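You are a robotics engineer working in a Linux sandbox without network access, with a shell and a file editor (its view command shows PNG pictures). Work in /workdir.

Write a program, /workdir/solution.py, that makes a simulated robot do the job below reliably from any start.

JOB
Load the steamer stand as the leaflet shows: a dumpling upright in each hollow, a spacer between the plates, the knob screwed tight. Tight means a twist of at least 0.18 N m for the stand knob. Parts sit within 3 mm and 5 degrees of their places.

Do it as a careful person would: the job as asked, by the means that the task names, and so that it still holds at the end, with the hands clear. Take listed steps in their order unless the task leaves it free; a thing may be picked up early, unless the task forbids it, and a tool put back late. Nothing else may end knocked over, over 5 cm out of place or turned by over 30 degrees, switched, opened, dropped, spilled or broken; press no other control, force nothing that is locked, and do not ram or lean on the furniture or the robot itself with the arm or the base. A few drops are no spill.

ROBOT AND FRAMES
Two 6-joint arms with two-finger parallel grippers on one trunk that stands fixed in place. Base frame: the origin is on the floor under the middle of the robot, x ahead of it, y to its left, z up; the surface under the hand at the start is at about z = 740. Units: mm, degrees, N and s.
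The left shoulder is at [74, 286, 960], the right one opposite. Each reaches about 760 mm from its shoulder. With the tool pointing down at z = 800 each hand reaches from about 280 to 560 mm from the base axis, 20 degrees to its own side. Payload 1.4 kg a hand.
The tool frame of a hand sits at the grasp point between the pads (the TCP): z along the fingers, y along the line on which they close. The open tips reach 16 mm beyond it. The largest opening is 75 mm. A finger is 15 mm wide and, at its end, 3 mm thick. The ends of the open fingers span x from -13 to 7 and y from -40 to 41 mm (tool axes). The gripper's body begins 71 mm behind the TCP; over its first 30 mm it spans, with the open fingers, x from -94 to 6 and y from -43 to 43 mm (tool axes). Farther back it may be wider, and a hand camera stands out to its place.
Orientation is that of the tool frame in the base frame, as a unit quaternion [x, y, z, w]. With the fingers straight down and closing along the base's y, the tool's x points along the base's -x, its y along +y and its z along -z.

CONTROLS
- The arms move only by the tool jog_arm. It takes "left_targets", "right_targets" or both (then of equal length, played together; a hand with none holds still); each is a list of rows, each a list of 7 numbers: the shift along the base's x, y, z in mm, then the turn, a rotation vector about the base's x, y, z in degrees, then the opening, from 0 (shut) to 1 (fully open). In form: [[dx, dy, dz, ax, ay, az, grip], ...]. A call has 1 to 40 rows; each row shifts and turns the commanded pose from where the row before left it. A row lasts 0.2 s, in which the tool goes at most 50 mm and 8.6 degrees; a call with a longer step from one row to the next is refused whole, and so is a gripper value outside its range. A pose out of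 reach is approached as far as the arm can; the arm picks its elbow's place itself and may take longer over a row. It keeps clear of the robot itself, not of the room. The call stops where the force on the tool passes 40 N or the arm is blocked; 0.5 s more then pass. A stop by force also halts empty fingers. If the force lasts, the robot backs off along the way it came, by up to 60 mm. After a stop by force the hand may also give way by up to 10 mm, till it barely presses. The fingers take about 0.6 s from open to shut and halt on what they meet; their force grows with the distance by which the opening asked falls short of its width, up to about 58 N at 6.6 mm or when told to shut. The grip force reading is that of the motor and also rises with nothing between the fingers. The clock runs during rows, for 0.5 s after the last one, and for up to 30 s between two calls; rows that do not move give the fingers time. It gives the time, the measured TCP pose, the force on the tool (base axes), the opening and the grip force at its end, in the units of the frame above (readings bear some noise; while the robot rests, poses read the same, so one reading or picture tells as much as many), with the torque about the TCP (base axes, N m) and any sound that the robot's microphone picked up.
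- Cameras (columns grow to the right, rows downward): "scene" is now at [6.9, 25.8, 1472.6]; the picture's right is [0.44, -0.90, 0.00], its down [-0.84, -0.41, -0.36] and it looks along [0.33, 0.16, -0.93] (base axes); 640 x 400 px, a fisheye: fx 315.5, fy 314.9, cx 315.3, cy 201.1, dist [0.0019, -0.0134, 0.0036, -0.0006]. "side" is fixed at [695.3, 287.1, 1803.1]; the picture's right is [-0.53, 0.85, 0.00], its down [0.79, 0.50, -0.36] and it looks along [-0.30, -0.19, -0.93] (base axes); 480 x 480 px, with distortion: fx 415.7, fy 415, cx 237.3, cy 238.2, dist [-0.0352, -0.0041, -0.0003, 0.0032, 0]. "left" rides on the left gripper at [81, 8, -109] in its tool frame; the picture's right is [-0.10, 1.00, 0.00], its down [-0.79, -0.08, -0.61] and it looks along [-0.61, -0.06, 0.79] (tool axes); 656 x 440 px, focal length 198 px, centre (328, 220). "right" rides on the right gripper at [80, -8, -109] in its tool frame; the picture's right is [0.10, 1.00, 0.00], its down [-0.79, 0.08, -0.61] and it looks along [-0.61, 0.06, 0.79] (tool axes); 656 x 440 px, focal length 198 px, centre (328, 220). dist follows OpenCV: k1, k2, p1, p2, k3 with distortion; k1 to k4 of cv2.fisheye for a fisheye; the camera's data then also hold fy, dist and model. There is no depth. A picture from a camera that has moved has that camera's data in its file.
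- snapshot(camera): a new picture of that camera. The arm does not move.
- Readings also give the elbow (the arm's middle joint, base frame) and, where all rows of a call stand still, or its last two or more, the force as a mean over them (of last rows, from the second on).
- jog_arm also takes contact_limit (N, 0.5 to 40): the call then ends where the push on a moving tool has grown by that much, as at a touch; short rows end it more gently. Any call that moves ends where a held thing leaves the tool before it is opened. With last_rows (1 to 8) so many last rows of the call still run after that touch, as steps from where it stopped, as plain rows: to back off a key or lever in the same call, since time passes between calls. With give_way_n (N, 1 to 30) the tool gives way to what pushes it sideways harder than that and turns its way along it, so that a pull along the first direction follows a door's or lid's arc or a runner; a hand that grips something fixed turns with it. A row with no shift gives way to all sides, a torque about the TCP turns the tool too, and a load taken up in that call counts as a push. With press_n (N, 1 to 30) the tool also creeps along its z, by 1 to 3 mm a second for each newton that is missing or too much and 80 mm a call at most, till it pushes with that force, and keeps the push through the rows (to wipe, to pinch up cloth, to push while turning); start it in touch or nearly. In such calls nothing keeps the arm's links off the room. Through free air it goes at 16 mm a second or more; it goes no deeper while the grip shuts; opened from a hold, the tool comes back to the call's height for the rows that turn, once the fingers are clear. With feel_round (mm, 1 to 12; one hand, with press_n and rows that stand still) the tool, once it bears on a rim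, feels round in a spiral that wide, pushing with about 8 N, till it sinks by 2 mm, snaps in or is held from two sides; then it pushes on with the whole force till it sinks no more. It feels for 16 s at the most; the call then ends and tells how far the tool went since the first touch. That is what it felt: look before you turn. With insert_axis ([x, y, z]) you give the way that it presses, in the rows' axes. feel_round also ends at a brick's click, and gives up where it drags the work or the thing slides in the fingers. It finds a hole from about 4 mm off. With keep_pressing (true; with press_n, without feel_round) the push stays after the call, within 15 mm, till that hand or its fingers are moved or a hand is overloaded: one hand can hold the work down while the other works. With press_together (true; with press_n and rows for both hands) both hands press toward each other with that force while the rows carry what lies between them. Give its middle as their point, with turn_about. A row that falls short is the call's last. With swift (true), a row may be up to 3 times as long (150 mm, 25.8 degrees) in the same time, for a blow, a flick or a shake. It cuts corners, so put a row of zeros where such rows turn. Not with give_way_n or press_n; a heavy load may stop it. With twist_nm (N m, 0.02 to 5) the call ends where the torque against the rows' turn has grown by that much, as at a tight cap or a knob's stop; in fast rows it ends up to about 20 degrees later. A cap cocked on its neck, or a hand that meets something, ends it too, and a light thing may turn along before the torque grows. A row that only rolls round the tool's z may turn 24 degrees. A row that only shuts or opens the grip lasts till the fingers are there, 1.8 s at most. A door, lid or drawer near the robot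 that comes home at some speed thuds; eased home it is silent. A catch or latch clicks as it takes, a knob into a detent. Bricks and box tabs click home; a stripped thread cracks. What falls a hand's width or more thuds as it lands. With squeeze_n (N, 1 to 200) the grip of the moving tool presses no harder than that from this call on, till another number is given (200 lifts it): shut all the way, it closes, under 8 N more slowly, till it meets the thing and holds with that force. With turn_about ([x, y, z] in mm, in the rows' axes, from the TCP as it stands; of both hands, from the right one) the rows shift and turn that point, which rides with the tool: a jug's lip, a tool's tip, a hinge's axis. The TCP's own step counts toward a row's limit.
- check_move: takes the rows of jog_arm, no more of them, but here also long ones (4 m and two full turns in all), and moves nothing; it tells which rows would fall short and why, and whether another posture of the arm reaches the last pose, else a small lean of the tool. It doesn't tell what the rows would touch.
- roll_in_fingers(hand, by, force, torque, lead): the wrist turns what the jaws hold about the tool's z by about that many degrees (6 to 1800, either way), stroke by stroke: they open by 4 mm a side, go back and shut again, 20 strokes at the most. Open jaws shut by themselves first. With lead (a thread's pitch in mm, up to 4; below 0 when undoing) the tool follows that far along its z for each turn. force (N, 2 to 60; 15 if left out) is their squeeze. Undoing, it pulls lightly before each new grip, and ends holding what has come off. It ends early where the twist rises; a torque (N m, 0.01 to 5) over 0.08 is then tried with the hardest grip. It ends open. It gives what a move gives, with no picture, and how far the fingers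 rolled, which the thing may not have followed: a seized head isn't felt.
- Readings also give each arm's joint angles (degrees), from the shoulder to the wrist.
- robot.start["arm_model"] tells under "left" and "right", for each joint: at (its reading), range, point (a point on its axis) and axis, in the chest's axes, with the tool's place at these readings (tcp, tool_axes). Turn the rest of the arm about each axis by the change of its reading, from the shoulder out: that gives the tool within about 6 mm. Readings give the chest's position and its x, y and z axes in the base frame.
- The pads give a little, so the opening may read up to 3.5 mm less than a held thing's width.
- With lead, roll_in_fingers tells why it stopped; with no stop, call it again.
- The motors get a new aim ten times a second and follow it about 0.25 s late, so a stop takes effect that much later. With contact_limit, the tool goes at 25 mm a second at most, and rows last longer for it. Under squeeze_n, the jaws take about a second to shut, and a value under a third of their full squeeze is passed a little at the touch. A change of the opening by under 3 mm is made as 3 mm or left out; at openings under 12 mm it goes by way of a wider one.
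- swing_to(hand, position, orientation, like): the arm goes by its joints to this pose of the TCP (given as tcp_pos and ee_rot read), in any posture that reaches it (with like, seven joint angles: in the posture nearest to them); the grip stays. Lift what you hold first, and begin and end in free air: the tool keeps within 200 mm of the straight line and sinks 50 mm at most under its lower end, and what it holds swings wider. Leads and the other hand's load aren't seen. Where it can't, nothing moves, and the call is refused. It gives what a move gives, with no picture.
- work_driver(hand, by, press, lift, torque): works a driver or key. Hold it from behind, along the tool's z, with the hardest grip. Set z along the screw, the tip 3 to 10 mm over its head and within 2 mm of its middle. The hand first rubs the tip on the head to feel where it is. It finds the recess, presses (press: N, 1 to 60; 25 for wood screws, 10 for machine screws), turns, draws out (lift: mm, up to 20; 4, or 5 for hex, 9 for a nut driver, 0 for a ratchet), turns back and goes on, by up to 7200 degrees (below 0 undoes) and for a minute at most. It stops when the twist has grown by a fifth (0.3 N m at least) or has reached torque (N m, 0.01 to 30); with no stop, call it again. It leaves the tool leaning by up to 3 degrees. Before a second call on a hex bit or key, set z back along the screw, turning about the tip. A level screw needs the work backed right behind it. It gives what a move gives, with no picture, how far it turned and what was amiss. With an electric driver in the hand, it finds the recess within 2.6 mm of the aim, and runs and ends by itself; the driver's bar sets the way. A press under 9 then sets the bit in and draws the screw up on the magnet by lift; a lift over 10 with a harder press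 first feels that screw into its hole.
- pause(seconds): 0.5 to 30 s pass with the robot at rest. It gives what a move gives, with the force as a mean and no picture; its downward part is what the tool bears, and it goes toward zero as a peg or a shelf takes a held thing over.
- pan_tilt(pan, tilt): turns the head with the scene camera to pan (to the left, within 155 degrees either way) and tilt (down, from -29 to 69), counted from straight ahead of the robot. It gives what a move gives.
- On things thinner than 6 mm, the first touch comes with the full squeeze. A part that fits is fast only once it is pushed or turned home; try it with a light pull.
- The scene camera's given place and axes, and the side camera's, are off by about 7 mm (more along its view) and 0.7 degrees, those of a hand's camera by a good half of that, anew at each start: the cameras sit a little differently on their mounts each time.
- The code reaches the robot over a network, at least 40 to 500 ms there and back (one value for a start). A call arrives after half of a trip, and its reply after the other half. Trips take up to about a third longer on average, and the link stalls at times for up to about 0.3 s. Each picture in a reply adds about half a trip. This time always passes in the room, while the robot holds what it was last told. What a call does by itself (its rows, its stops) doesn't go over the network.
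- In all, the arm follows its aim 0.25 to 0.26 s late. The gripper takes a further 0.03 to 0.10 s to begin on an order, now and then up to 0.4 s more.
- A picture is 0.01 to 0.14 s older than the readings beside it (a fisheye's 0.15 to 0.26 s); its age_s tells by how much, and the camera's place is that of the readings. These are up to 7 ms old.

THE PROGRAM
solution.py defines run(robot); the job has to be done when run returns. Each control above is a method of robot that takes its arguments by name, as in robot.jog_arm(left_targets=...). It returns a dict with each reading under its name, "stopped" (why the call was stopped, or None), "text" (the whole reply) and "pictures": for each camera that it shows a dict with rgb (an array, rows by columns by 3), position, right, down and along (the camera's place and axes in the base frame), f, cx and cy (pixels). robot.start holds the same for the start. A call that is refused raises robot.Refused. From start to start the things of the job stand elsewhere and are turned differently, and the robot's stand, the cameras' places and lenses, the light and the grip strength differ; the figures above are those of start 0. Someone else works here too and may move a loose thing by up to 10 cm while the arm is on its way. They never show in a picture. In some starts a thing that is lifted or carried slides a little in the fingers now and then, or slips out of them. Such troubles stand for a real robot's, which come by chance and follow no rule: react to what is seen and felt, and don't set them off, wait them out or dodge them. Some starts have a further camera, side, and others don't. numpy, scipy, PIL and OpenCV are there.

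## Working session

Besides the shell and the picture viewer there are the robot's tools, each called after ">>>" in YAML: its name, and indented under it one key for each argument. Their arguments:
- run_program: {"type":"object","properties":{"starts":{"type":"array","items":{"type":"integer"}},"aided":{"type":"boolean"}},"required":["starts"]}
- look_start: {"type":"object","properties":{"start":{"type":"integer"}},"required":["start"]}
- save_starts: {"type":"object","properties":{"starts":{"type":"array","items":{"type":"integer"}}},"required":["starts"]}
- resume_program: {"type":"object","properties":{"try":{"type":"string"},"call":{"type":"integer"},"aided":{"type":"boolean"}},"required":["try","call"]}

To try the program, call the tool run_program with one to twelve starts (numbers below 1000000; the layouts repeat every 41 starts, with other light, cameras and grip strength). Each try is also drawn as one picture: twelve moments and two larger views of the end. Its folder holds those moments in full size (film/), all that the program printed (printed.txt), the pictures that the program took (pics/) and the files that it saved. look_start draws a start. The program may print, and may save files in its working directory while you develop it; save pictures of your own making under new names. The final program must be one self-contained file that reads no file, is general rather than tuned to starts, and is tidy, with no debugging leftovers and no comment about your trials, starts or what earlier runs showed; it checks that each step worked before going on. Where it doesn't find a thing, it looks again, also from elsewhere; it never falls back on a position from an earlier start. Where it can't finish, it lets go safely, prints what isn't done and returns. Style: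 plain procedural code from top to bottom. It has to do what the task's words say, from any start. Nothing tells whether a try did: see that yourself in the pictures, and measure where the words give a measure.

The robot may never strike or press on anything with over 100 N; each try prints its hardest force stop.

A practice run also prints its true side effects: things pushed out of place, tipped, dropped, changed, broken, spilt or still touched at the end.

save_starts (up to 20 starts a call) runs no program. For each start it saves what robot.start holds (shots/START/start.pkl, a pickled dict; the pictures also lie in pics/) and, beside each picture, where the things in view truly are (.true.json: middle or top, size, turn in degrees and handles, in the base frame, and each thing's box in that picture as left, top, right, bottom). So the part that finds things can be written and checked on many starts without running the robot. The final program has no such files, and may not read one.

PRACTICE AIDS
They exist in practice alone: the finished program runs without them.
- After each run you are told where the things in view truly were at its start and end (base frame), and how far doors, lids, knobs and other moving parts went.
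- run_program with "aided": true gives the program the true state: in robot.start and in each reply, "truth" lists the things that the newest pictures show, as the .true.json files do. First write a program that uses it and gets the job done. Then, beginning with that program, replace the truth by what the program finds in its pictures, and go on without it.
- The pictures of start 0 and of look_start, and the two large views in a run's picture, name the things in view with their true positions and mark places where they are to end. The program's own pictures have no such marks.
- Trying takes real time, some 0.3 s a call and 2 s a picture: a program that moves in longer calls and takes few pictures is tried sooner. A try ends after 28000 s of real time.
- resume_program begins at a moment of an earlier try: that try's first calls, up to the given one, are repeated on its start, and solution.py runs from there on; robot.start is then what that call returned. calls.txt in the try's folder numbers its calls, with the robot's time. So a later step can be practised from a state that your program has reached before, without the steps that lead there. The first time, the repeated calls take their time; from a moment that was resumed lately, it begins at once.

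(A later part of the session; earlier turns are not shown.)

```bash
cd /workdir && cp final_066.py solution.py && ls && cat src/p7_job.py
```

```text
aik.py
ba0.py
bak
bl.py
bl2.py
build.sh
casts.py
cg.py
cl.py
devlib.py
dl.py
dn.py
e1.py
e2.py
e3.py
e4.py
e5.py
ed.py
en.py
endv.py
ex1.py
ex10.py
ex11.py
ex12.py
ex13.py
ex14.py
ex15.py
ex16.py
ex17.py
ex18.py
ex19.py
ex2.py
ex20.py
ex21.py
ex22.py
ex3.py
ex4.py
ex5.py
ex6.py
ex7.py
ex8.py
ex9.py
fd.pkl
fd1.py
fd2.py
final.py
final_061.py
final_066.py
fit0.py
fit1.py
fr0.py
fr1.py
fr2.py
g1.py
g15.py
g2.py
g3.py
g4.py
g5.py
gr.py
gs.py
gs10.py
gs11.py
gs12.py
gs13.py
gs14.py
gs15.py
gs2.py
gs3.py
gs4.py
gs5.py
gs6.py
gs7.py
gs8.py
gs9.py
gv.py
gz.py
hb.py
hb2.py
hb3.py
hol.pkl
hv.py
kin.py
knobs.pkl
lg.py
lst.py
m1.py
m2.py
m3.py
m4.py
m5.py
m6.py
nz.py
nz2.py
nz3.py
nz4.py
nz5.py
nz6.py
nz7.py
o0.txt
o1.txt
o2.txt
off.py
pe.py
pe2.py
pe3.py
pe4.py
pics
pl.pkl
pl0.py
pl1.py
pl2.py
pl3.py
pl4.py
pl5.py
ps.pkl
pt.py
pw.py
q1.py
q2.py
q3.py
q4.py
q5.py
rp.py
runs
shots
show.py
sight9.pkl
sl.py
slam0.py
solution.py
sp1.py
src
start0
states.txt
t1.py
t2.py
t3.py
t4.py
th.py
tl.py
tl2.py
tr.py
u1.py
u2.py
u3.py
v
vw.py
w1.py
w2.py
w3.py
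w4.py
w5.py
w6.py
w7.py
w8.py
w9.py
wrap1.py
z1.py
z2.py
z3.py
z4.py
z5.py
z6.py


# ---------------------------------------------------------------- planning a transfer

def ways_to_put(kind, base, rise):
    """Every arm and hold that can lower such a part onto base, with the cost of each heading."""
    ways, solids = [], [thing for thing in obstacles() if thing not in astray()]
    for arm in W.arms.values():
        for rank, tilt in enumerate(tilt for tilt in HOLDS[kind].tilts if tilt <= 45):
            load = ideal_load(kind, tilt)
            costs = heading_costs(arm, load, base, rise, HOLDS[kind].slack / 2, solids) + HOLDS[kind].reluctance * rank
            if np.isfinite(costs.min()):
                ways.append(Record(arm=arm, load=load, costs=costs))
    return ways


def ways_to_screw():
    """Every arm and hold that gives the knob long strokes; it is put on where a stroke begins."""
    ways = []
    for arm in W.arms.values():
        for rank, tilt in enumerate(HOLDS["knob"].tilts[:3]):
            load = ideal_load("knob", tilt)
            first, last = stroke_range(arm, load)
            if first - last > 80:
                costs = np.where(abs(wrap(HEADINGS - first + 10)) <= 5, 1200 / (first - last) + 0.2 * rank, np.inf)
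                ways.append(Record(arm=arm, load=load, costs=costs))
    return ways


def best_transfer(thing, ways, yaw=None):
    """The cheapest way that can also pick the thing up, with the heading for that; or None."""
    best = None
    for way in sorted(ways, key=lambda way: way.costs.min()):
        if best and way.costs.min() + 3.8 > best.cost:
            break
        spin = 0 if yaw is None else wrap(yaw - yaw_of(thing), 90)
        picks = heading_costs(way.arm, way.load, thing.place, HOVER, HOLDS[thing.kind].slack, obstacles(thing), HEADINGS - spin)
        total = picks[:, None] + way.costs + abs(wrap(HEADINGS[:, None] - HEADINGS)) / 400
        if yaw is not None:  # a plate has to end at that yaw, and sits fast in the jaws only by two of its hub's eight flats
            total += 3 * ramp(abs(wrap(HEADINGS[:, None] - yaw - 22.5, 45)), 4, 10)
            total[(HEADINGS[:, None] - HEADINGS) % 90 != 0] = np.inf
        if np.isfinite(total.min()) and (best is None or total.min() < best.cost):
            best = Record(**vars(way), cost=total.min(), thing=thing, pick=HEADINGS[np.argmin(total.min(1))] - spin)
    return best


def best_heading(arm, base, rise, yaw=None):
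    """The handiest heading for lowering the part that is held onto base."""
    headings = HEADINGS
    if yaw is not None:
        headings = yaw - yaw_of(in_room(arm.load, pose_for(arm.load, base, 0.0))) + np.arange(0, 360, 90)
    now = bearing(tool_pose(arm)[1][:, 1]) - 90
    costs = heading_costs(arm, arm.load, base, rise, HOLDS[arm.load.kind].slack / 2, obstacles(), headings)
    if not np.isfinite(costs.min()):
        raise Trouble(f"the {arm.load.kind} cannot be put in its place as it is held")
    return headings[np.argmin(costs + abs(wrap(headings - now)) / 400)]


def nearest_arm(place):
    return min(W.arms.values(), key=lambda arm: length((place - arm.foot)[:2]))


def reach_to(thing):
    return length((waist_of(thing) - nearest_arm(thing.place).foot)[:2])


def reach_costs(arm, load, bases):
    """How awkward it is for the joints alone to take a part from each of these places."""
    headings = bearing(bases - arm.foot)[:, None] + np.arange(-90, 91, 30)
    places, axes = pose_for(load, bases[:, None], headings)
    spare = np.minimum(*(spare_angle(arm, motor_angles(arm, places + up * UP, axes)) for up in (0, HOVER))).max(1)
    return np.where(spare > 3, 60 / np.clip(spare, 3, 25), np.inf)


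def free_places(thing):
    """Where a part could be put, and what speaks against each place; dumplings belong on the leaf."""
    step = 2 if thing.kind == "stand" else 4
    places = PLAN[::step, ::step].reshape(-1, 3)
    on_leaf = plan_value(W.room_on_leaf, places) * (thing.kind == "dumpling")
    room = np.maximum(plan_value(W.room_on_table, places), on_leaf) - RADIUS[thing.kind]
    for other in obstacles(thing):
        radii = sum(RADIUS["plate" if kind == "stand" else kind] for kind in (thing.kind, other.kind))
        room = np.minimum(room, length((places - other.place)[:, :2]) - radii)
    costs = 2.5 * ramp(room, 40, 12) + 12 * (on_leaf <= 0) * (thing.kind == "dumpling")
    return (places + 4 * UP * (on_leaf > 0)[:, None])[room > 10], costs[room > 10]


def bases_at(places, load):
    """Where a load's base is as it touches down at these places."""
    return places if load.tilt is None else places - UP * (CLOUDS[load.kind] @ (attitude(0, load.tilt) @ load.axes)[2]).min()


def best_put(arm, load, thing, places, costs, then=None):
    """The cheapest of the most promising places, as cost, base and heading.

    A hold that has to work there next is given as load and turn.
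    """
    best, bases, costs = (np.inf, None, None), bases_at(places, load), costs.copy()
    for _ in range(24):
        n = np.argmin(costs)
        if not costs[n] + 3.8 < best[0]:
            break
        puts = sum(heading_costs(arm, hold, bases[n], HOVER, HOLDS[thing.kind].slack, obstacles(thing), HEADINGS + turned)
                   for hold, turned in [(load, 0)] + ([then] if then else []))
        best = min(best, (costs[n] + puts.min(), bases[n], HEADINGS[np.argmin(puts)]), key=lambda option: option[0])
        costs[length(places - places[n]) < (20 if np.isfinite(puts.min()) else 35)] = np.inf
    return best


def ways_to_pick(thing):
    """Every arm and hold that can take an upright part, with the best heading and its cost."""
    ways = []
    for arm, (rank, tilt) in product(W.arms.values(), enumerate(HOLDS[thing.kind].tilts)):
        load, headings = ideal_load(thing.kind, tilt), bearing(thing.place - arm.foot) + HEADINGS / (4 if tilt > 50 else 1)
        costs = heading_costs(arm, load, thing.place, HOVER, HOLDS[thing.kind].slack, obstacles(thing), headings)
        if np.isfinite(costs.min()):
            reluctance = 0.3 * HOLDS[thing.kind].reluctance * rank + stretch_of(thing.kind, tilt)
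            ways.append((arm, load, headings[np.argmin(costs)], costs.min() + reluctance))
    return ways


def shift_thing(thing, places, wishes):
    """Move a loose part to one of these places; wishes gives the cost of each. Says whether there was a way."""
    options = [(wishes + reach_costs(arm, load, places) + cost, arm, load, pick) for arm, load, pick, cost in ways_to_pick(thing)]
    best = None
    for costs, arm, load, pick in sorted(options, key=lambda option: option[0].min()):
        if best is None or costs.min() + 3.8 < best[0]:
            cost, place, put = best_put(arm, load, thing, places, costs)
            if np.isfinite(cost) and (best is None or cost < best[0]):
                best = cost, arm, load, pick, place, put
    if best is None:
        return False
    _, arm, load, pick, place, put = best
    note("SHIFT", thing.kind, thing.place, "->", place, arm.name, "tilt %.0f" % tilt_of(load), pick, put, "cost %.1f" % best[0])
    if hover_over(arm, thing, load, pick):
        take(arm, thing, load, pick)
        put_down(arm, place, put)
    return True


def set_aside(arm):
    """Put what the hand holds down on a free place nearby."""
    places, cramped = free_places(arm.load.thing)
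    costs = cramped + reach_costs(arm, arm.load, bases_at(places, arm.load)) + length(places - tool_pose(arm)[0]) / 150
    cost, base, heading = best_put(arm, arm.load, arm.load.thing, places, costs)
    if not np.isfinite(cost):
        raise Trouble(f"there is no place to put the {arm.load.kind} down")
    arm.load.thing.sure = False
    put_down(arm, base, heading)


def ways_to_pitch(thing):
    """For each arm and each tilt that it may end with, the best hold on a fallen part; the cheapest first.

    Jaws that come askew turn a hard part till it lies square between them; a spacer also end to end.
    """
    askew = wrap(HEADINGS, 90 if thing.kind == "spacer" else 180) * (20 < lean_of(thing) < 160)
    picks, ways = bearing(thing.axes[:, 2]) + HEADINGS, {}
    tilts = PITCHES + {"dumpling": (), "spacer": (54, 57), "knob": (54, 57)}[thing.kind]
    for arm, first, depth in product(W.arms.values(), tilts, (7, 3.5)):
        centred = fallen_load(thing, 0, first, depth)
        centred.place = waist_of(centred)
        costs = heading_costs(arm, centred, waist_of(thing), HOVER, HOLDS[thing.kind].slack, obstacles(thing), picks)
        for n in np.flatnonzero(np.isfinite(costs) & (abs(askew) <= 30)):
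            spin = askew[n] * (thing.kind != "dumpling")
            load = fallen_load(thing, picks[n] - spin, first, depth)
            for last in PITCHES if first in PITCHES else (50,):
                left = lean_of(in_room(load, (0, attitude(0, last))))
                left = min(left, 180 - left) if thing.kind == "spacer" else left
                cost = (costs[n] + abs(askew[n]) / 15 + 7 / depth + max(left, 10) / 6
                        + 8 * (left > SMALL[thing.kind]) + abs(last - first) / 60)
                if (arm.name, last) not in ways or cost < ways[arm.name, last].cost:
                    ways[arm.name, last] = Record(arm=arm, load=load, pick=picks[n], spin=spin, last=last, left=left, cost=cost)
    return sorted(ways.values(), key=lambda way: way.cost)


def set_upright(thing):
    """Pitch a fallen part up till it can right itself, or lay it down so that the hand can do that next.

    Says whether there was a way.
    """
    places, cramped = free_places(thing)
    for way in ways_to_pitch(thing):
        pitched = Record(**{**vars(way.load), "tilt": way.last})
        laid = in_room(pitched, (0, attitude(0, way.last)))
        further = bearing(laid.axes[:, 2]) + 180
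        then = (fallen_load(laid, further, max(PITCHES)), further) if way.left > SMALL[thing.kind] else None
        costs = cramped / 2 + reach_costs(way.arm, pitched, bases_at(places, pitched)) + length(places - thing.place) / 150
        cost, base, heading = best_put(way.arm, pitched, thing, places, costs, then)
        if np.isfinite(cost):
            note("UPRIGHT", thing.kind, thing.place, "%d %d" % (lean_of(thing), bearing(thing.axes[:, 2])), "->", base, way.arm.name, "pick %d" % way.pick, way.spin, way.load.tilt, way.last, "left %d" % way.left, heading, "cost %.1f %.1f" % (way.cost, cost))
            if hover_over(way.arm, thing, way.load, way.pick):
                squared = moved(thing, np.r_[np.zeros(5), way.spin], waist_of(thing))
                thing.place, thing.axes = squared.place, squared.axes
                take(way.arm, thing, way.load, way.pick)
                way.arm.load.tilt = way.last
                put_down(way.arm, bases_at(at_height(base, support_height(thing.kind, base)), way.arm.load), heading)
            return True
    return False


def bring_nearer(thing, ways):
    """Stand a part where one of these ways can pick it up. Says whether there was a way."""
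    places, cramped = free_places(thing)
    wishes = np.min([np.minimum(reach_costs(way.arm, way.load, places), length(places - way.arm.foot) / 10) + way.costs.min()
                     for way in ways], 0)
    away = length(places - thing.place)
    return shift_thing(thing, places, wishes + cramped + away / 300 + 99 * (away < 30))


SHORTS, PRESS = (0, 6, 12), 0.3


def raking_poses(thing, roll, tilt, aside, short):
    """The poses, from free air and back to it, by which the back of a finger draws a part in by its far edge, or short of it."""
    way, points = bearing(thing.place - nearest_arm(thing.place).foot), on_thing(thing, CLOUDS[thing.kind])
    axes, inward = attitude(way - aside * np.sign(roll), tilt) @ about(2, roll), -toward(way)
    heights = points @ (UP - 0.4 * inward)
    touch = points[heights > heights.max() - 0.5].mean(0) + short * inward - axes @ [0, -4.5 * np.sign(roll), 9]
    free = thing.place + 110 * inward + 110 * UP, attitude(way, 45)
    return [free] + [(touch + up * UP + far * inward, axes) for up, far in [(30, 0), (-2, 0), (-2, 45), (30, 45)]] + [free]


def raking_cost(thing, style):
    poses = raking_poses(thing, *style)
    places, axes = map(np.concatenate, zip(*(straight_line(a, b, 4) for a, b in zip(poses, poses[1:]))))
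    spare, gaps = map(np.min, clearance(nearest_arm(thing.place), places, axes, 0, obstacles(thing)))
    return 25 / min(spare, 15) + 40 / min(gaps, 14) + style[1] / 10 + style[3] / 2 if spare > 2 and gaps > 5 else np.inf


def way_to_rake(thing):
    """The best style in which to draw a far spacer or knob nearer; or None.

    The hand lies on its side for this: without the camera under it, it reaches farther than any hold.
    """
    if thing.kind not in FALLEN or reach_to(thing) < 640:
        return None
    style = min(product((90, -90), range(50, 76, 5), (0, 8, 15), SHORTS), key=lambda style: raking_cost(thing, style))
    return style if np.isfinite(raking_cost(thing, style)) else None


def rake_in(thing):
    """Draw a far part nearer along the table. Says whether there was a way."""
    arm, style = nearest_arm(thing.place), way_to_rake(thing)
    if style is None:
        return False
    free, over = raking_poses(thing, *style)[:2]
    note("RAKE", thing.kind, thing.place, "%.0f" % reach_to(thing), arm.name, style, "cost %.1f" % raking_cost(thing, style), vs_truth(thing))
    make_room_for(arm)
    jaws(arm, 0, 20)
    travel(arm, *free)
    try:
        glide(arm, *over)
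        if spot(look(arm), thing) and np.isfinite(raking_cost(thing, style)):
            poses = raking_poses(thing, *style)
            for step, press in [(1, 0.0), (2, 0.0), (2, PRESS), (3, PRESS), (3, 0.0)]:
                arm.bears = -press
                glide(arm, *poses[step], 0.15, False)
                note("rake", step, press, miss_of(arm, *poses[step]), arm.force)
            thing.place = thing.place + 0.6 * (poses[3][0] - poses[2][0])
< truncated lines 427-516 >
...e handiest part of a kind, after bringing one within reach if need be. Returns the arm."""
    for arm in W.arms.values():
        if arm.load and arm.load.kind == kind and arm.load.tilt is None:
            if any(way.arm is arm and abs(tilt_of(way.load) - tilt_of(arm.load)) < 8 for way in ways):
                make_room_for(arm)
                return arm
        if arm.load:
            set_aside(arm)
    if not ways:
        raise Trouble(f"neither arm can put the {kind} in its place")
    for _ in range(10):
        if any(set_upright(thing) for thing in loose(kind) if fallen(thing)):
            continue
        things = sorted((thing for thing in loose(kind) if not fallen(thing)),
                        key=lambda thing: length(thing.place - W.stand.place))
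        plans = [plan for plan in (best_transfer(thing, ways, yaw) for thing in things[:4]) if plan]
        plan = min(plans, key=lambda plan: plan.cost + things.index(plan.thing) / 2, default=None)
        awkward = plan is None or plan.cost > min(way.costs.min() for way in ways) + 16
        if awkward and any(bring_nearer(thing, ways) for thing in things):
            continue
        if plan is None and any(rake_in(thing) or clear_round(thing) for thing in loose(kind)):
            continue
        if kind in FALLEN and not loose(kind) and length((W.lost_at - W.stand.place)[:2]) < 250:
            drag_stack(W.lost_at)  # it may have rolled underneath
        if plan is None:
            raise Trouble(f"neither arm can take the {kind}" if loose(kind) else f"no {kind} has been found")
        note("FETCH", kind, plan.thing.place, plan.arm.name, "tilt %.0f" % tilt_of(plan.load), "pick %.0f" % plan.pick, "cost %.1f" % plan.cost)
        if hover_over(plan.arm, plan.thing, plan.load, plan.pick):
            take(plan.arm, plan.thing, plan.load, plan.pick)
            return plan.arm
    raise Trouble(f"no {kind} could be brought within reach")


# ---------------------------------------------------------------- the steps of the job

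def stand_cost(places):
    near, far = np.sort([length((places - arm.foot)[..., :2]) for arm in W.arms.values()], 0)
    return np.maximum(near - 365, 0) / 5 + np.maximum(310 - near, 0) / 5 + np.maximum(far - 400, 0) / 40


def place_stand():
    """Move the stand to where the arms can work from above its rod."""
    if "stand" in missing():
        raise Trouble("the stand has not been found")
    empty_hands()
    places, cramped = free_places(W.stand)
    wishes = stand_cost(places) + cramped + length(places - W.stand.place) / 100
    W.stand_moves += 1
    if stand_cost(W.stand.place) < wishes.min() + 1 + W.stand_moves:
        W.stand.done = True
    elif not (shift_thing(W.stand, places, wishes) or clear_round(W.stand)):
        raise Trouble("neither arm can move the stand")


def gather():
    """Bring a part nearer that takes a stretched arm, while the stack is not yet in that arm's way."""
    empty_hands()
    for thing in sorted(obstacles(), key=reach_to):
        way = Record(arm=nearest_arm(W.stand.place), load=ideal_load(thing.kind, 0), costs=np.zeros(1))
        if reach_to(thing) > 640 and not fallen(thing) and (bring_nearer(thing, [way]) or rake_in(thing) or clear_round(thing)):
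            return
    W.gathered = True


def add_plate():
    yaw = yaw_of(stack("plate")[0]) if stack("plate") else bearing(W.stand.place - nearest_arm(W.stand.place).foot)
    rise = (rod_top() - seat())[2] + 22
    arm = fetch("plate", ways_to_put("plate", seat(), rise), yaw)
    thread_on(arm, best_heading(arm, seat(), rise, yaw), yaw)


def twist_of_top_plate():
    return wrap(yaw_of(stack("plate")[0]) - yaw_of(stack("plate")[-1]), 90)


def turn_plate():
    """Turn the top plate on the rod till its hollows lie over those of the first."""
    way = way_to_hold_top_plate(np.zeros(3))
    if way is None:
        raise Trouble("neither arm can turn the top plate")
    note("TURN", twist_of_top_plate())
    move_top_plate(way, np.zeros(3), twist_of_top_plate)


def add_spacer():
    rise = (rod_top() - seat())[2] + 22
    arm = fetch("spacer", ways_to_put("spacer", seat(), rise))
    thread_on(arm, best_heading(arm, seat(), rise))


def add_dumpling():
    number = empty_hollows()[0]
    arm = fetch("dumpling", ways_to_put("dumpling", hollows()[number], HOVER))
    nest(arm, number, best_heading(arm, hollows()[number], HOVER))


def add_knob():
    arm = fetch("knob", ways_to_screw())
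    onto_rod(arm, stroke_range(arm, arm.load)[0] - 5)
    knob = arm.load.thing
    knob.place, knob.done, W.turned = seat() + THREAD_LENGTH * UP, True, 0.0
    screw_tight(arm, ideal_load("knob", tilt_of(arm.load)))


def tighten_knob():
    """Take up the screwing again with the knob already on the rod."""
    way = min(ways_to_screw(), key=lambda way: way.costs.min(), default=None)
    if way is None:
        raise Trouble("neither arm can turn the knob")
    make_room_for(way.arm)
    jaws(way.arm, HOLDS["knob"].width + HOLDS["knob"].slack)
    place, axes = pose_for(way.load, stack("knob")[0].place, stroke_range(way.arm, way.load)[0])
    travel(way.arm, place + 30 * UP, axes)
    screw_tight(way.arm, way.load)


def next_kind():
    """The kind of part that the leaflet asks for next; None once all are on."""
    plates, spacers = len(stack("plate")), len(stack("spacer"))
    if not stack("stand"):
        return "stand"
    if plates and empty_hollows():
        return "dumpling"
    if plates < COUNT["plate"]:
        return "plate" if plates == spacers else "spacer"
    return None if stack("knob") else "knob"


def next_step():
    """What is to be done next; None when all is done."""
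    if stack("plate") and not stack("knob") and abs(twist_of_top_plate()) > 3.5:
        return turn_plate
    if stack("stand") and not W.gathered:
        return gather
    steps = {"stand": place_stand, "plate": add_plate, "dumpling": add_dumpling, "spacer": add_spacer, "knob": add_knob}
    return steps[next_kind()] if next_kind() else None if W.tight else tighten_knob


# ---------------------------------------------------------------- searching and recovering

def missing():
    return [kind for kind in COUNT if sum(thing.kind == kind for thing in W.things) < COUNT[kind]]


def review(thing):
    """Look closely at a small part that has been dropped, moved or perhaps hit."""
    view = next(views_of(waist_of(thing)), None)
    if view is None:
        W.mirages.append(lose(thing))
        raise Trouble(f"neither hand gets near the {thing.kind}")
    if thing.done:
        spot_stand(view)
    spot_or_lose(view, thing)
    thing.done = thing.done and sits_right(thing, 4.0)


def welcome(found):
    """Take in a part that a search has turned up, unless it cannot be there or a closer look shows that it is not."""
    level = support_height(found.kind, waist_of(found))
    others = [other for other in obstacles()
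              if level - HEIGHT[other.kind] < other.place[2] < level + 21 and not lies_on(other, found.kind, waist_of(found))]
    apart = all(length((waist_of(found) - waist_of(other))[:2]) > 0.8 * (RADIUS[found.kind] + RADIUS[other.kind])
                for other in others)
    mirages = sum(other.kind == found.kind and length(other.place - found.place) < 12 for other in W.mirages)
    leaflet = found.kind not in FALLEN and plan_value(W.to_leaflet, found.place) < 3
    if found.kind in missing() and apart and mirages < 3 and not leaflet and plan_value(W.on_table, found.place):
        found.sure = not W.surveyed
        W.things.append(found)
        W.stand = found if found.kind == "stand" else W.stand
        note("found", found.kind, found.place, lean_of(found), vs_truth(found))
        if found.kind in SMALL and not found.sure:
            lost_at = W.lost_at
            with suppress(Trouble):
                review(found)
            W.lost_at = lost_at


def search_plate(view, plate):
    """Take in the small parts that lie on a plate."""
    for kind in set(missing()) & set(SMALL):
        if plate.done:
            spot_stand(view)
        else:
            spot(view, plate)
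        others = in_the_way(view, kind, plate.place)
        if kind == "dumpling":
            candidates = [scan_for_dumpling(view, plate, [other for other in others if other.kind == kind])]
        else:
            candidates = [identify(view, kind, found.place, others)
                          for found in find_shapes(view, kind, plate.place, 70, others, plate.place[2] + 7)[:2]]
        for found in candidates:
            if found and lies_on(plate, kind, found.place):
                welcome(found)


def search_view(view):
    """Take in the missing parts that a picture shows."""
    def close_to(place):
        offset = place - view.place
        return view.camera in HANDS and length(offset) < 330 and unit(offset) @ view.axes[:, 2] > 0.65

    if next_kind() in {"plate", "spacer", "knob"} & set(missing()) and not W.stand_lost and close_to(seat()):
        if length((W.lost_at - seat())[:2]) < 30:  # it may have slipped from the fingers and down the rod
            found = on_the_rod(view, next_kind(), seat() + THREAD_LENGTH * UP * (next_kind() == "knob"))
            W.things += [found] if found else []
    for plate in stack("plate")[-1:] * (not W.stand_lost) + loose("plate"):
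        if close_to(plate.place):
            search_plate(view, plate)
    for kind in missing():
        for found in find_shapes(view, kind, WORKSPACE, 600, obstacles() + held_things(view) if W.surveyed else ()):
            welcome(found)
    if W.stand_lost:
        top = (stack("plate") or [W.stand])[-1]
        others = [thing for thing in obstacles() if not thing.done] + held_things(view)
        for found in find_shapes(view, top.kind, top.place, 130, others, top.place[2])[:1]:
            note("found the stand", found.place - top.place, view.camera)
            shift_stack(found.place - top.place)
            W.stand_lost, W.stand.done = False, top is not W.stand


def search_views():
    """Pictures for a search: with the hands as they are, with the head, of each plate, then from all round."""
    for arm in W.arms.values():
        if not parked(arm):
            yield look(arm)
    plates = sorted(stack("plate")[-1:] + loose("plate"), key=lambda plate: length((plate.place - W.lost_at)[:2]))
    if stack("stand") and not W.stand_lost and length((W.lost_at - seat())[:2]) < 110:
        yield from islice(views_of(seat()), 2)
    make_room_for(None)
    yield head_view(10, 55)
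    for plate in plates if set(missing()) & set(SMALL) else ():
        yield from islice(views_of(plate.place + DECK * UP), 3)
    for pan in (-15, 35):
        make_room_for(None)
        yield head_view(pan, 62)
    stations = [(arm, *survey_pose(arm, *station)) for arm in W.arms.values() for station in SURVEY]
    stations.sort(key=lambda station: (length(station[0].foot - W.lost_at), length(station[1] - W.lost_at)))
    for arm, place, axes in stations:
        make_room_for(arm)
        with suppress(NoWay):
            travel(arm, place + 25 * UP, axes)
            yield look(arm)


def search():
    views = search_views()
    while (missing() or W.stand_lost) and (view := next(views, None)):
        search_view(view)
    if W.stand_lost:
        raise Trouble("the search has not found the stand")
    for thing in obstacles():
        if thing.kind in SMALL and not thing.sure:
            review(thing)


def clear_hands():
    """After a step has failed: let go of what is in its place or has left the fingers, and lift the hands clear."""
    for arm in W.arms.values():
        if arm.load and arm.load.thing.done:
            let_go(arm, arm.load.thing.place)
        elif arm.load and not still_holds(arm):
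            arm.load.thing.place = in_room(arm.load, tool_pose(arm)).place
            lose(arm.load.thing)
            arm.load, arm.bears = None, 0.0
            for thing in obstacles():
                exposed = not thing.done or (thing.kind == "dumpling" and thing.place[2] > stack("plate")[-1].place[2])
                thing.sure = thing.sure and not (exposed and length((thing.place - W.lost_at)[:2]) < 50)
        elif arm.load and arm.slips > 1:
            jaws(arm, 0, HOLDS[arm.load.kind].squeeze)
        if arm.shut and not arm.load:
            jaws(arm, min(max(arm.width + 14, 36), JAW_SPAN))
        if not parked(arm):
            lift_clear(arm, 0)


def empty_hands():
    for arm in W.arms.values():
        if arm.load:
            set_aside(arm)


def work():
    """Take the steps in their order; after one that fails, find out how things lie and go on from there."""
    failures = in_a_row = in_vain = 0
    while in_a_row or next_step():
        checkpoint()
        try:
            if in_a_row:
                clear_hands()
                search()
                in_vain = in_vain + 1 if next_kind() in missing() and not loose(next_kind()) else 0
                if in_a_row % 2 == 0:
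                    empty_hands()
            if next_step():
                next_step()()
            in_a_row = 0
        except MISHAPS as trouble:
            failures, in_a_row = failures + 1, in_a_row + 1
            if in_a_row > 8 or in_vain > 2 or failures > 50:
                raise
            if in_a_row > 1 and W.last_goal:  # the plans shun a pose that has led to trouble again and again
                W.dead_ends.append(W.last_goal)
            print(f"Trying again: {trouble}.")


def wake(robot):
    """Begin with nothing known but the robot's own build."""
    vars(W).clear()
    vars(W).update(robot=robot, random=np.random.default_rng(0), arms={name: new_arm(name, robot.start) for name in HANDS},
                   gains={camera: colour_gains(picture) for camera, picture in robot.start["pictures"].items()},
                   lean=np.zeros(3), fit=np.zeros(79), sightings={name: [] for name in HANDS},
                   map_places=np.zeros((0, 2)), map_looks=np.zeros((0, 128), np.float32), surveyed=False,
                   things=[], mirages=[], lost_at=WORKSPACE, stand=None, stand_moves=0, stand_lost=False,
                   last_goal=None, dead_ends=[], gathered=False, turned=0.0, tight=False)


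def survey():
    """Map the table and find the parts."""
    view = head_view()
    map_fixtures(view)
    search_view(view)
    W.surveyed = True
    search()


def run(robot):
    wake(robot)
    try:
        calibrate()
        survey()
        work()
        print("The steamer stand is loaded and its knob is tight.")
    except MISHAPS as trouble:
        left = [f"{COUNT[kind] - len(stack(kind))} x {kind}" for kind in list(COUNT)[1:] if len(stack(kind)) < COUNT[kind]]
        print(f"Giving up: {trouble}. Not done: {', '.join(left + ['tightening the knob'])}.")
    if W.surveyed:
        for wind_down in (clear_hands, empty_hands, lambda: make_room_for(None)):
            with suppress(*MISHAPS):
                wind_down()
```

```bash
cd /workdir && grep -n "def rake_in" src/p7_job.py && sed -n '/^def rake_in/,/^def stand_cost/p' src/p7_job.py | head -130; cat ex22.py; grep -n "stretch_of" src/*.py; diff bak/s066/p5*.py src/p5*.py; for f in p1 p2 p3 p4 p6; do diff bak/s066/$f*.py src/$f*.py; done
```

```text
242:def rake_in(thing):
def rake_in(thing):
    """Draw a far part nearer along the table. Says whether there was a way."""
    arm, style = nearest_arm(thing.place), way_to_rake(thing)
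    if style is None:
        return False
    free, over = raking_poses(thing, *style)[:2]
    note("RAKE", thing.kind, thing.place, "%.0f" % reach_to(thing), arm.name, style, "cost %.1f" % raking_cost(thing, style), vs_truth(thing))
    make_room_for(arm)
    jaws(arm, 0, 20)
    travel(arm, *free)
    try:
        glide(arm, *over)
        if spot(look(arm), thing) and np.isfinite(raking_cost(thing, style)):
            poses = raking_poses(thing, *style)
            for step, press in [(1, 0.0), (2, 0.0), (2, PRESS), (3, PRESS), (3, 0.0)]:
                arm.bears = -press
                glide(arm, *poses[step], 0.15, False)
                note("rake", step, press, miss_of(arm, *poses[step]), arm.force)
            thing.place = thing.place + 0.6 * (poses[3][0] - poses[2][0])
    finally:
        arm.bears = 0.0
        lift_clear(arm, 30)
        glide(arm, *free)
    thing.sure = False
    review(thing)
    return True


def way_to_hold_top_plate(shift):
    """The best arm, hold and heading for moving the top plate by two flats of its hub; or None."""
    plate, ways = stack("plate")[-1], []
    rise, headings = rod_top()[2] - plate.place[2] + 22, yaw_of(plate) + np.arange(22.5, 360, 45)
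    solids = [thing for thing in obstacles(plate) if thing.kind != "spacer" or not thing.done]
    for arm, tilt in product(W.arms.values(), HOLDS["plate"].tilts[:6]):
        load = ideal_load("plate", tilt)
        costs = (heading_costs(arm, load, plate.place, rise, HOLDS["plate"].slack, solids, headings)
                 + heading_costs(arm, load, plate.place + shift, rise, 0, [], headings) + abs(tilt) / 20)
        ways.append(Record(arm=arm, load=load, heading=headings[np.argmin(costs)], rise=rise, cost=costs.min()))
    return min((way for way in ways if np.isfinite(way.cost)), key=lambda way: way.cost, default=None)


def move_top_plate(way, shift, twist):
    """Turn the top plate about the rod, or drag the whole stack along by it."""
    arm, load, plate, hold = way.arm, way.load, stack("plate")[-1], HOLDS["plate"]
    make_room_for(arm)
    jaws(arm, hold.width + hold.slack)
    travel(arm, *pose_for(load, plate.place + way.rise * UP, way.heading))
    spot_stand(look(arm))
    glide(arm, *pose_for(load, plate.place + 14 * UP, way.heading))
    come_down(arm, *pose_for(load, plate.place, way.heading), (2.5, 2.2), load.place)
    jaws(arm, 0, hold.squeeze)
    before = in_room(load, tool_pose(arm)).place
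    try:
        glide(arm, *pose_for(load, plate.place + shift + 20 * unit(shift) + UP, way.heading + twist()), 0.15, False)
        spin_about_rod(top_layer(), twist())
    finally:
        note("dragged", in_room(load, tool_pose(arm)).place - before, shift, arm.force, arm.torque)
        shift_stack(in_room(load, tool_pose(arm)).place - before)
    jaws(arm, hold.width + hold.slack / 2)
    leave_rod(arm)


def drag_stack(place):
    """Drag the stack away from a place where a part has rolled too near it, or under it. Says whether there was a way."""
    shifts = np.array([far * toward(angle) for far in (45, 70, 95) for angle in range(0, 360, 15)])
    paths = W.stand.place + np.linspace(0, 1, 6)[:, None, None] * shifts
    room = plan_value(W.room_on_table, paths) - RADIUS["stand"]
    for other in obstacles():
        gaps = length((paths - waist_of(other))[..., :2]) - RADIUS["plate"] - RADIUS[other.kind]
        room = room if other.done else np.minimum(room, np.where(gaps < gaps[0], gaps, np.inf))
    costs = stand_cost(paths[-1]) + 20 * ramp(length((paths[-1] - place)[:, :2]), 170, 70) + length(shifts) / 100
    for n in [n for n in np.argsort(costs) if room[1:, n].min() > 8][:4]:
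        way = way_to_hold_top_plate(shifts[n])
        if way:
            note("DRAG", shifts[n], way.arm.name, tilt_of(way.load), way.heading, "cost %.1f %.1f" % (costs[n], way.cost))
            for other in obstacles():
                other.sure = other.sure and (other.done or length((other.place - W.stand.place)[:2]) > 110)
            move_top_plate(way, shifts[n], lambda: 0)
            W.lost_at = W.stand.place + RADIUS["plate"] * unit(shifts[n])  # what is still hidden has been pushed along
            return True
    return False


def clear_round(thing):
    """Move a neighbour away that keeps the hands from a part. Says whether there is one that can be moved."""
    def graspable_without(others):
        things, W.things = W.things, [each for each in W.things if each not in others]
        found = (ways_to_pitch(thing) if fallen(thing) else ways_to_pick(thing)) or way_to_rake(thing)
        W.things = things
        return bool(found)

    near = [other for other in obstacles(thing)
            if not other.done and length(other.place - thing.place) < 160 + RADIUS[other.kind]]
    if near and graspable_without(near):
        for other in sorted(near, key=lambda other: (not graspable_without([other]), length(other.place - thing.place))):
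            places, cramped = free_places(other)
            wishes = (cramped + 20 * ramp(length(places - thing.place) - RADIUS[other.kind], 200, 80)
                      + length(places - other.place) / 150)
            if set_upright(other) if fallen(other) else shift_thing(other, places, wishes):
                return True
    beside_stack = stack("plate") and thing not in astray() and length((thing.place - W.stand.place)[:2]) < 170
    if beside_stack and graspable_without(near + stack()) and drag_stack(waist_of(thing)):
        review(thing)
        return True
    return False


def fetch(kind, ways, yaw=None):
    """Pick up the handiest part of a kind, after bringing one within reach if need be. Returns the arm."""
    for arm in W.arms.values():
        if arm.load and arm.load.kind == kind and arm.load.tilt is None:
            if any(way.arm is arm and abs(tilt_of(way.load) - tilt_of(arm.load)) < 8 for way in ways):
                make_room_for(arm)
                return arm
        if arm.load:
            set_aside(arm)
    if not ways:
        raise Trouble(f"neither arm can put the {kind} in its place")
    for _ in range(10):
        if any(set_upright(thing) for thing in loose(kind) if fallen(thing)):
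            continue
        things = sorted((thing for thing in loose(kind) if not fallen(thing)),
                        key=lambda thing: length(thing.place - W.stand.place))
        plans = [plan for plan in (best_transfer(thing, ways, yaw) for thing in things[:4]) if plan]
        plan = min(plans, key=lambda plan: plan.cost + things.index(plan.thing) / 2, default=None)
        awkward = plan is None or plan.cost > min(way.costs.min() for way in ways) + 16
        if awkward and any(bring_nearer(thing, ways) for thing in things):
            continue
        if plan is None and any(rake_in(thing) or clear_round(thing) for thing in loose(kind)):
            continue
def body(robot):
    global SHORTS
    wake(robot); calibrate(); survey()
    def attempt(step):
        try: step()
        except MISHAPS as trouble:
            print('TROUBLE', trouble); clear_hands(); search()
    while not stack('stand'): checkpoint(); attempt(place_stand)
    far = max(reach_to(t) for t in W.things if t.kind in FALLEN) > 710
    if not far:
        for n, t in enumerate(sorted([t for t in W.things if t.kind in FALLEN and reach_to(t) > 640], key=reach_to)):
            SHORTS = ((12, 0, 6)[n],); before = t.place.copy(); checkpoint()
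            attempt(lambda: print('forced', t.kind, SHORTS, rake_in(t), (t.place - before).round(), round(lean_of(t)), vs_truth(t)))
        return
    for _ in range(7):
        if W.gathered: break
        checkpoint(); attempt(gather)
    print(str([(t.kind, round(reach_to(t)), round(lean_of(t))) for t in W.things if t.kind in FALLEN]))
src/p5_plan.py:203:def stretch_of(kind, tilt):
src/p5_plan.py:214:    return new_thing(kind, anchor - height * axes[2] + stretch_of(kind, tilt) * axes[0], axes.T)
src/p7_job.py:117:            reluctance = 0.3 * HOLDS[thing.kind].reluctance * rank + stretch_of(thing.kind, tilt)
194,195c194,195
<     "spacer": Record(tips=8, width=22, slack=14, squeeze=20, tilts=(0, -13, -20, 15, 30, 42, 50, 54, 57, 59), reluctance=0.4),
<     "knob": Record(tips=14, width=30, slack=14, squeeze=40, tilts=(0, 8, 15, 30, 42, 50, 54, 57, 59, 60, 61), reluctance=0.4),
---
>     "spacer": Record(tips=8, width=22, slack=14, squeeze=20, tilts=(0, -13, -20, 15, 30, 42, 50, 54, 57), reluctance=0.4),
>     "knob": Record(tips=14, width=30, slack=14, squeeze=40, tilts=(0, 8, 15, 30, 42, 50, 54, 57), reluctance=0.4),
```

```bash
cd /workdir && sed -n 195,216p src/p5_plan.py; ls runs | tail -5; for d in runs/069*; do echo $d; ls $d; done | head -30; cat ed.py; cat lg.py
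```

```text
    "knob": Record(tips=14, width=30, slack=14, squeeze=40, tilts=(0, 8, 15, 30, 42, 50, 54, 57), reluctance=0.4),
    "dumpling": Record(tips=7, width=38, slack=12, squeeze=3.4, tilts=(0, 12, -12, 24, 35, 45), reluctance=0.9)}
FINGERTIPS = np.array([[-8.0, 0, 16], [7, 0, 16]])
HEADINGS = np.arange(-180, 180, 10.0)
PITCHES = (50, 35, 20, 0, -20, -40)  # the tilts at which a fallen part may be taken and put down
HOVER = 45.0


def stretch_of(kind, tilt):
    """The flattest holds are for the last millimetres of reach: their fingertips stop this far short of a part's axis."""
    return 0.13 * RADIUS[kind] * max(tilt - 57, 0) * (kind in FALLEN)


def ideal_load(kind, tilt, tips=None):
    """Where an upright part sits in the tool's axes when it is taken at this tilt, with the camera off the table."""
    axes = attitude(0, tilt)
    anchor = np.array([0.5 + 6.5 * np.clip(tilt / 35, -1, 1), 0, 16])
    tips = tips or HOLDS[kind].tips - 2.5 * (kind == "dumpling" and tilt > 30)
    height = max(tips - min((FINGERTIPS - anchor) @ axes[2]), 4.6 - ([100, 0, -108] - anchor) @ axes[2])
    return new_thing(kind, anchor - height * axes[2] + stretch_of(kind, tilt) * axes[0], axes.T)


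068_start68
068_start72
069_start24
069_start27
069_start42
runs/069_start24
calls.pkl
calls.txt
film
film.png
log.txt
pics
printed.txt
solution.py
state_00_43.pkl
state_00_63.pkl
state_01_103.pkl
state_01_124.pkl
state_01_143.pkl
state_01_161.pkl
state_01_179.pkl
state_01_63.pkl
state_01_84.pkl
views.pkl
runs/069_start27
calls.pkl
calls.txt
film
film.png
log.txt
pics
printed.txt
solution.py
state_00_43.pkl
state_00_63.pkl
p1,p2,p3,p4,p5,p6,p7=['/workdir/src/'+x for x in 'p1_kin.py p2_motion.py p3_calib.py p4_things.py p5_plan.py p6_skills.py p7_job.py'.split()]
def sub(f,a,b,n=1):
    s=open(f).read(); assert s.count(a)>=1,(f,a); assert n==0 or s.count(a)==n,(f,a,s.count(a)); open(f,'w').write(s.replace(a,b))
def fn(f,name,new):
    """replace a whole top-level function"""
    import re
    s=open(f).read(); m=re.search(r'^def %s\(.*?(?=\n\n\n|\Z)'%name,s,re.S|re.M); assert m,name
    open(f,'w').write(s[:m.start()]+new.strip('\n')+('\n' if m.end()==len(s) else '')+s[m.end():])
"""lg.py RUN A B : log lines between two calls"""
import sys,glob,re
for l in open(sorted(glob.glob(f'/workdir/runs/{sys.argv[1]}*'))[0]+'/log.txt'):
    m=re.match(r'\[(\d+) ',l)
    if m and int(sys.argv[2])<=int(m[1])<=int(sys.argv[3]) and (len(sys.argv)<5 or re.search(sys.argv[4],l)): print(re.sub(r'\s+',' ',l).replace('[ ','[')[:170])
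```

```bash
cd /workdir && python3 lg.py 069_start27 0 999 'RAKE|SHIFT|rake|TROUBLE|found' ; python3 lg.py 069_start24 0 999 'RAKE|SHIFT|TROUBLE'; python3 lg.py 069_start42 0 999 'RAKE|SHIFT|TROUBLE'; cat dl.py; ls runs/069_start27
```

```text
[43 108s] found stand [570.54 4.85 740. ] 0.0 T [3.5 1.1 73. ] tilt 0 
[43 108s] found plate [499.01 467.94 740. ] 0.0 T [3. 3.1 0. ] tilt 0 
[43 108s] found plate [615.85 312.56 740. ] 0.0 T [2.2 2.4 0. ] tilt 0 
[43 108s] found plate [449.85 193.95 740. ] 0.0 T [3.1 3.1 0. ] tilt 0 
[43 108s] found spacer [731.51 -83.42 740. ] 0.0 T [-0.5 1.4 0. ] tilt 0 
[43 108s] found spacer [766.84 -176.91 740. ] 0.0 T [0.2 0.9 0. ] tilt 0 
[43 108s] found knob [661.89 -221.46 740. ] 0.0 T none 
[43 108s] found dumpling [394.12 -195.75 744. ] 0.0 T [1.9 0.7 0. ] tilt 0 
[43 108s] found dumpling [399.27 -263.98 744. ] 0.0 T [1.7 1. 0. ] tilt 0 
[43 108s] found dumpling [404.3 -331.58 744. ] 0.0 T [2.7 0.6 0. ] tilt 0 
[43 108s] found dumpling [462.16 -190.5 744. ] 0.0 T [1.8 0.5 0. ] tilt 0 
[43 108s] found dumpling [466.87 -258.4 744. ] 0.0 T [2.1 1.4 0. ] tilt 0 
[43 108s] found dumpling [472.21 -326.48 744. ] 0.0 T [1.8 1.5 0. ] tilt 0 
[43 108s] found dumpling [409.42 -399.06 744. ] 0.0 T [2.6 1.1 0. ] tilt 0 
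[43 108s] found dumpling [477.59 -393.93 744. ] 0.0 T [2.4 0.9 0. ] tilt 0 
[43 108s] found dumpling [530.78 -186.06 744. ] 0.0 T [1.2 2.1 0. ] tilt 0 
[43 108s] found dumpling [535.94 -253.63 744. ] 0.0 T [1.1 1.6 0. ] tilt 0 
[43 108s] found dumpling [540.6 -320.88 744. ] 0.0 T [-66.6 -4.1 0. ] tilt 0 
[43 108s] found dumpling [545.49 -388.88 744. ] 0.0 T [-65.5 -4.1 0. ] tilt 0 
[43 108s] SHIFT stand [570.54 4.85 740. ] -> [398. -72. 740.] left tilt 40 -30.03225368223748 -50.0 cost 25.9 
[63 143s] RAKE spacer [731.51 -83.42 740. ] 706 right (-90, 55, 15, 0) cost 10.0 T [-0.5 1.4 0. ] tilt 0 
[77 197s] PRINT TROUBLE the spacer is not where it was 
[79 199s] found spacer [688.47 -53.71 740. ] 0.0 T [-0.5 -0.3 0. ] tilt 0 
[83 203s] SHIFT spacer [688.75 -54.49 740. ] -> [382. 64. 740.] right tilt 50 11.329236893360374 50.0 cost 17.0 
[104 234s] RAKE spacer [766.84 -176.91 740. ] 717 right (-90, 55, 0, 12) cost 21.3 T [0.2 0.9 0. ] tilt 0 
[111 259s] rake 1 0.0 [-0.3 -0.64 0.44 -0.09 -0.02 -0.04] [3.5 1.4 -1.5] 
[112 262s] rake 2 0.0 [2.08 0.2 3.85 0.24 -0.8 -0.05] [-2.7 -0.1 0.8] 
[113 263s] rake 2 0.3 [2.03 0.87 4.8 0.21 -0.89 0.05] [-3.2 -0.2 3. ] 
[114 270s] rake 3 0.3 [-8.11 -0.81 -17.7 -0.17 2.61 -0.07] [2.9 0.3 -1.6] 
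[115 272s] rake 3 0.0 [2.26 1.45 1.68 0.3 -0.31 0.07] [-0.3 0.1 -1.5] 
[43 109s] SHIFT stand [583.97 82.32 740. ] -> [390. 88. 740.] left tilt 40 -22.560139952863373 -30.0 cost 23.1 
[63 144s] SHIFT spacer [696.8 -128.23 740. ] -> [526. 112. 740.] right tilt 50 25.09538296457884 40.0 cost 21.6 
[84 182s] RAKE spacer [724.47 12.69 740. ] 724 left (90, 55, 15, 0) cost 10.4 T [4.5 1.3 0. ] tilt 0 
[103 247s] SHIFT spacer [689.18 28.25 740. ] -> [542. 176. 740.] left tilt 50 -13.360312389499004 60.0 cost 16.8 
[124 281s] RAKE knob [771.26 -150.05 740. ] 727 right (90, 75, 15, 6) cost 17.5 T none 
[143 344s] RAKE knob [751.94 -154.05 740. ] 707 right (-90, 65, 15, 0) cost 11.3 T none 
[161 397s] RAKE knob [723.6 -160.94 740. ] 678 right (-90, 50, 15, 0) cost 9.9 T none 
[179 452s] SHIFT knob [688.33 -169.41 740. ] -> [510. 64. 740.] right tilt 50 41.740924687394674 20.0 cost 23.4 
[43 126s] SHIFT stand [528.15 56.06 740. ] -> [350. 64. 740.] left tilt 30 -27.523229405535606 -40.0 cost 17.7 
[63 168s] RAKE spacer [687.28 -156.13 740. ] 644 right (-90, 50, 0, 12) cost 15.5 T [-2.3 0.1 0. ] tilt 0 
[82 235s] RAKE spacer [715.79 38.21 740. ] 706 left (90, 50, 15, 0) cost 9.5 T [-1.8 0.8 0. ] tilt 0 
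import glob
exec(''.join(open(f).read() for f in sorted(glob.glob('/workdir/src/p*.py')))+open('/workdir/src/dev.py').read())
import builtins; print=builtins.print
def note(*a): print(*a)
calls.pkl
calls.txt
film
film.png
log.txt
pics
printed.txt
solution.py
state_00_43.pkl
state_00_63.pkl
state_01_104.pkl
state_01_122.pkl
state_01_63.pkl
state_01_83.pkl
views.pkl
```

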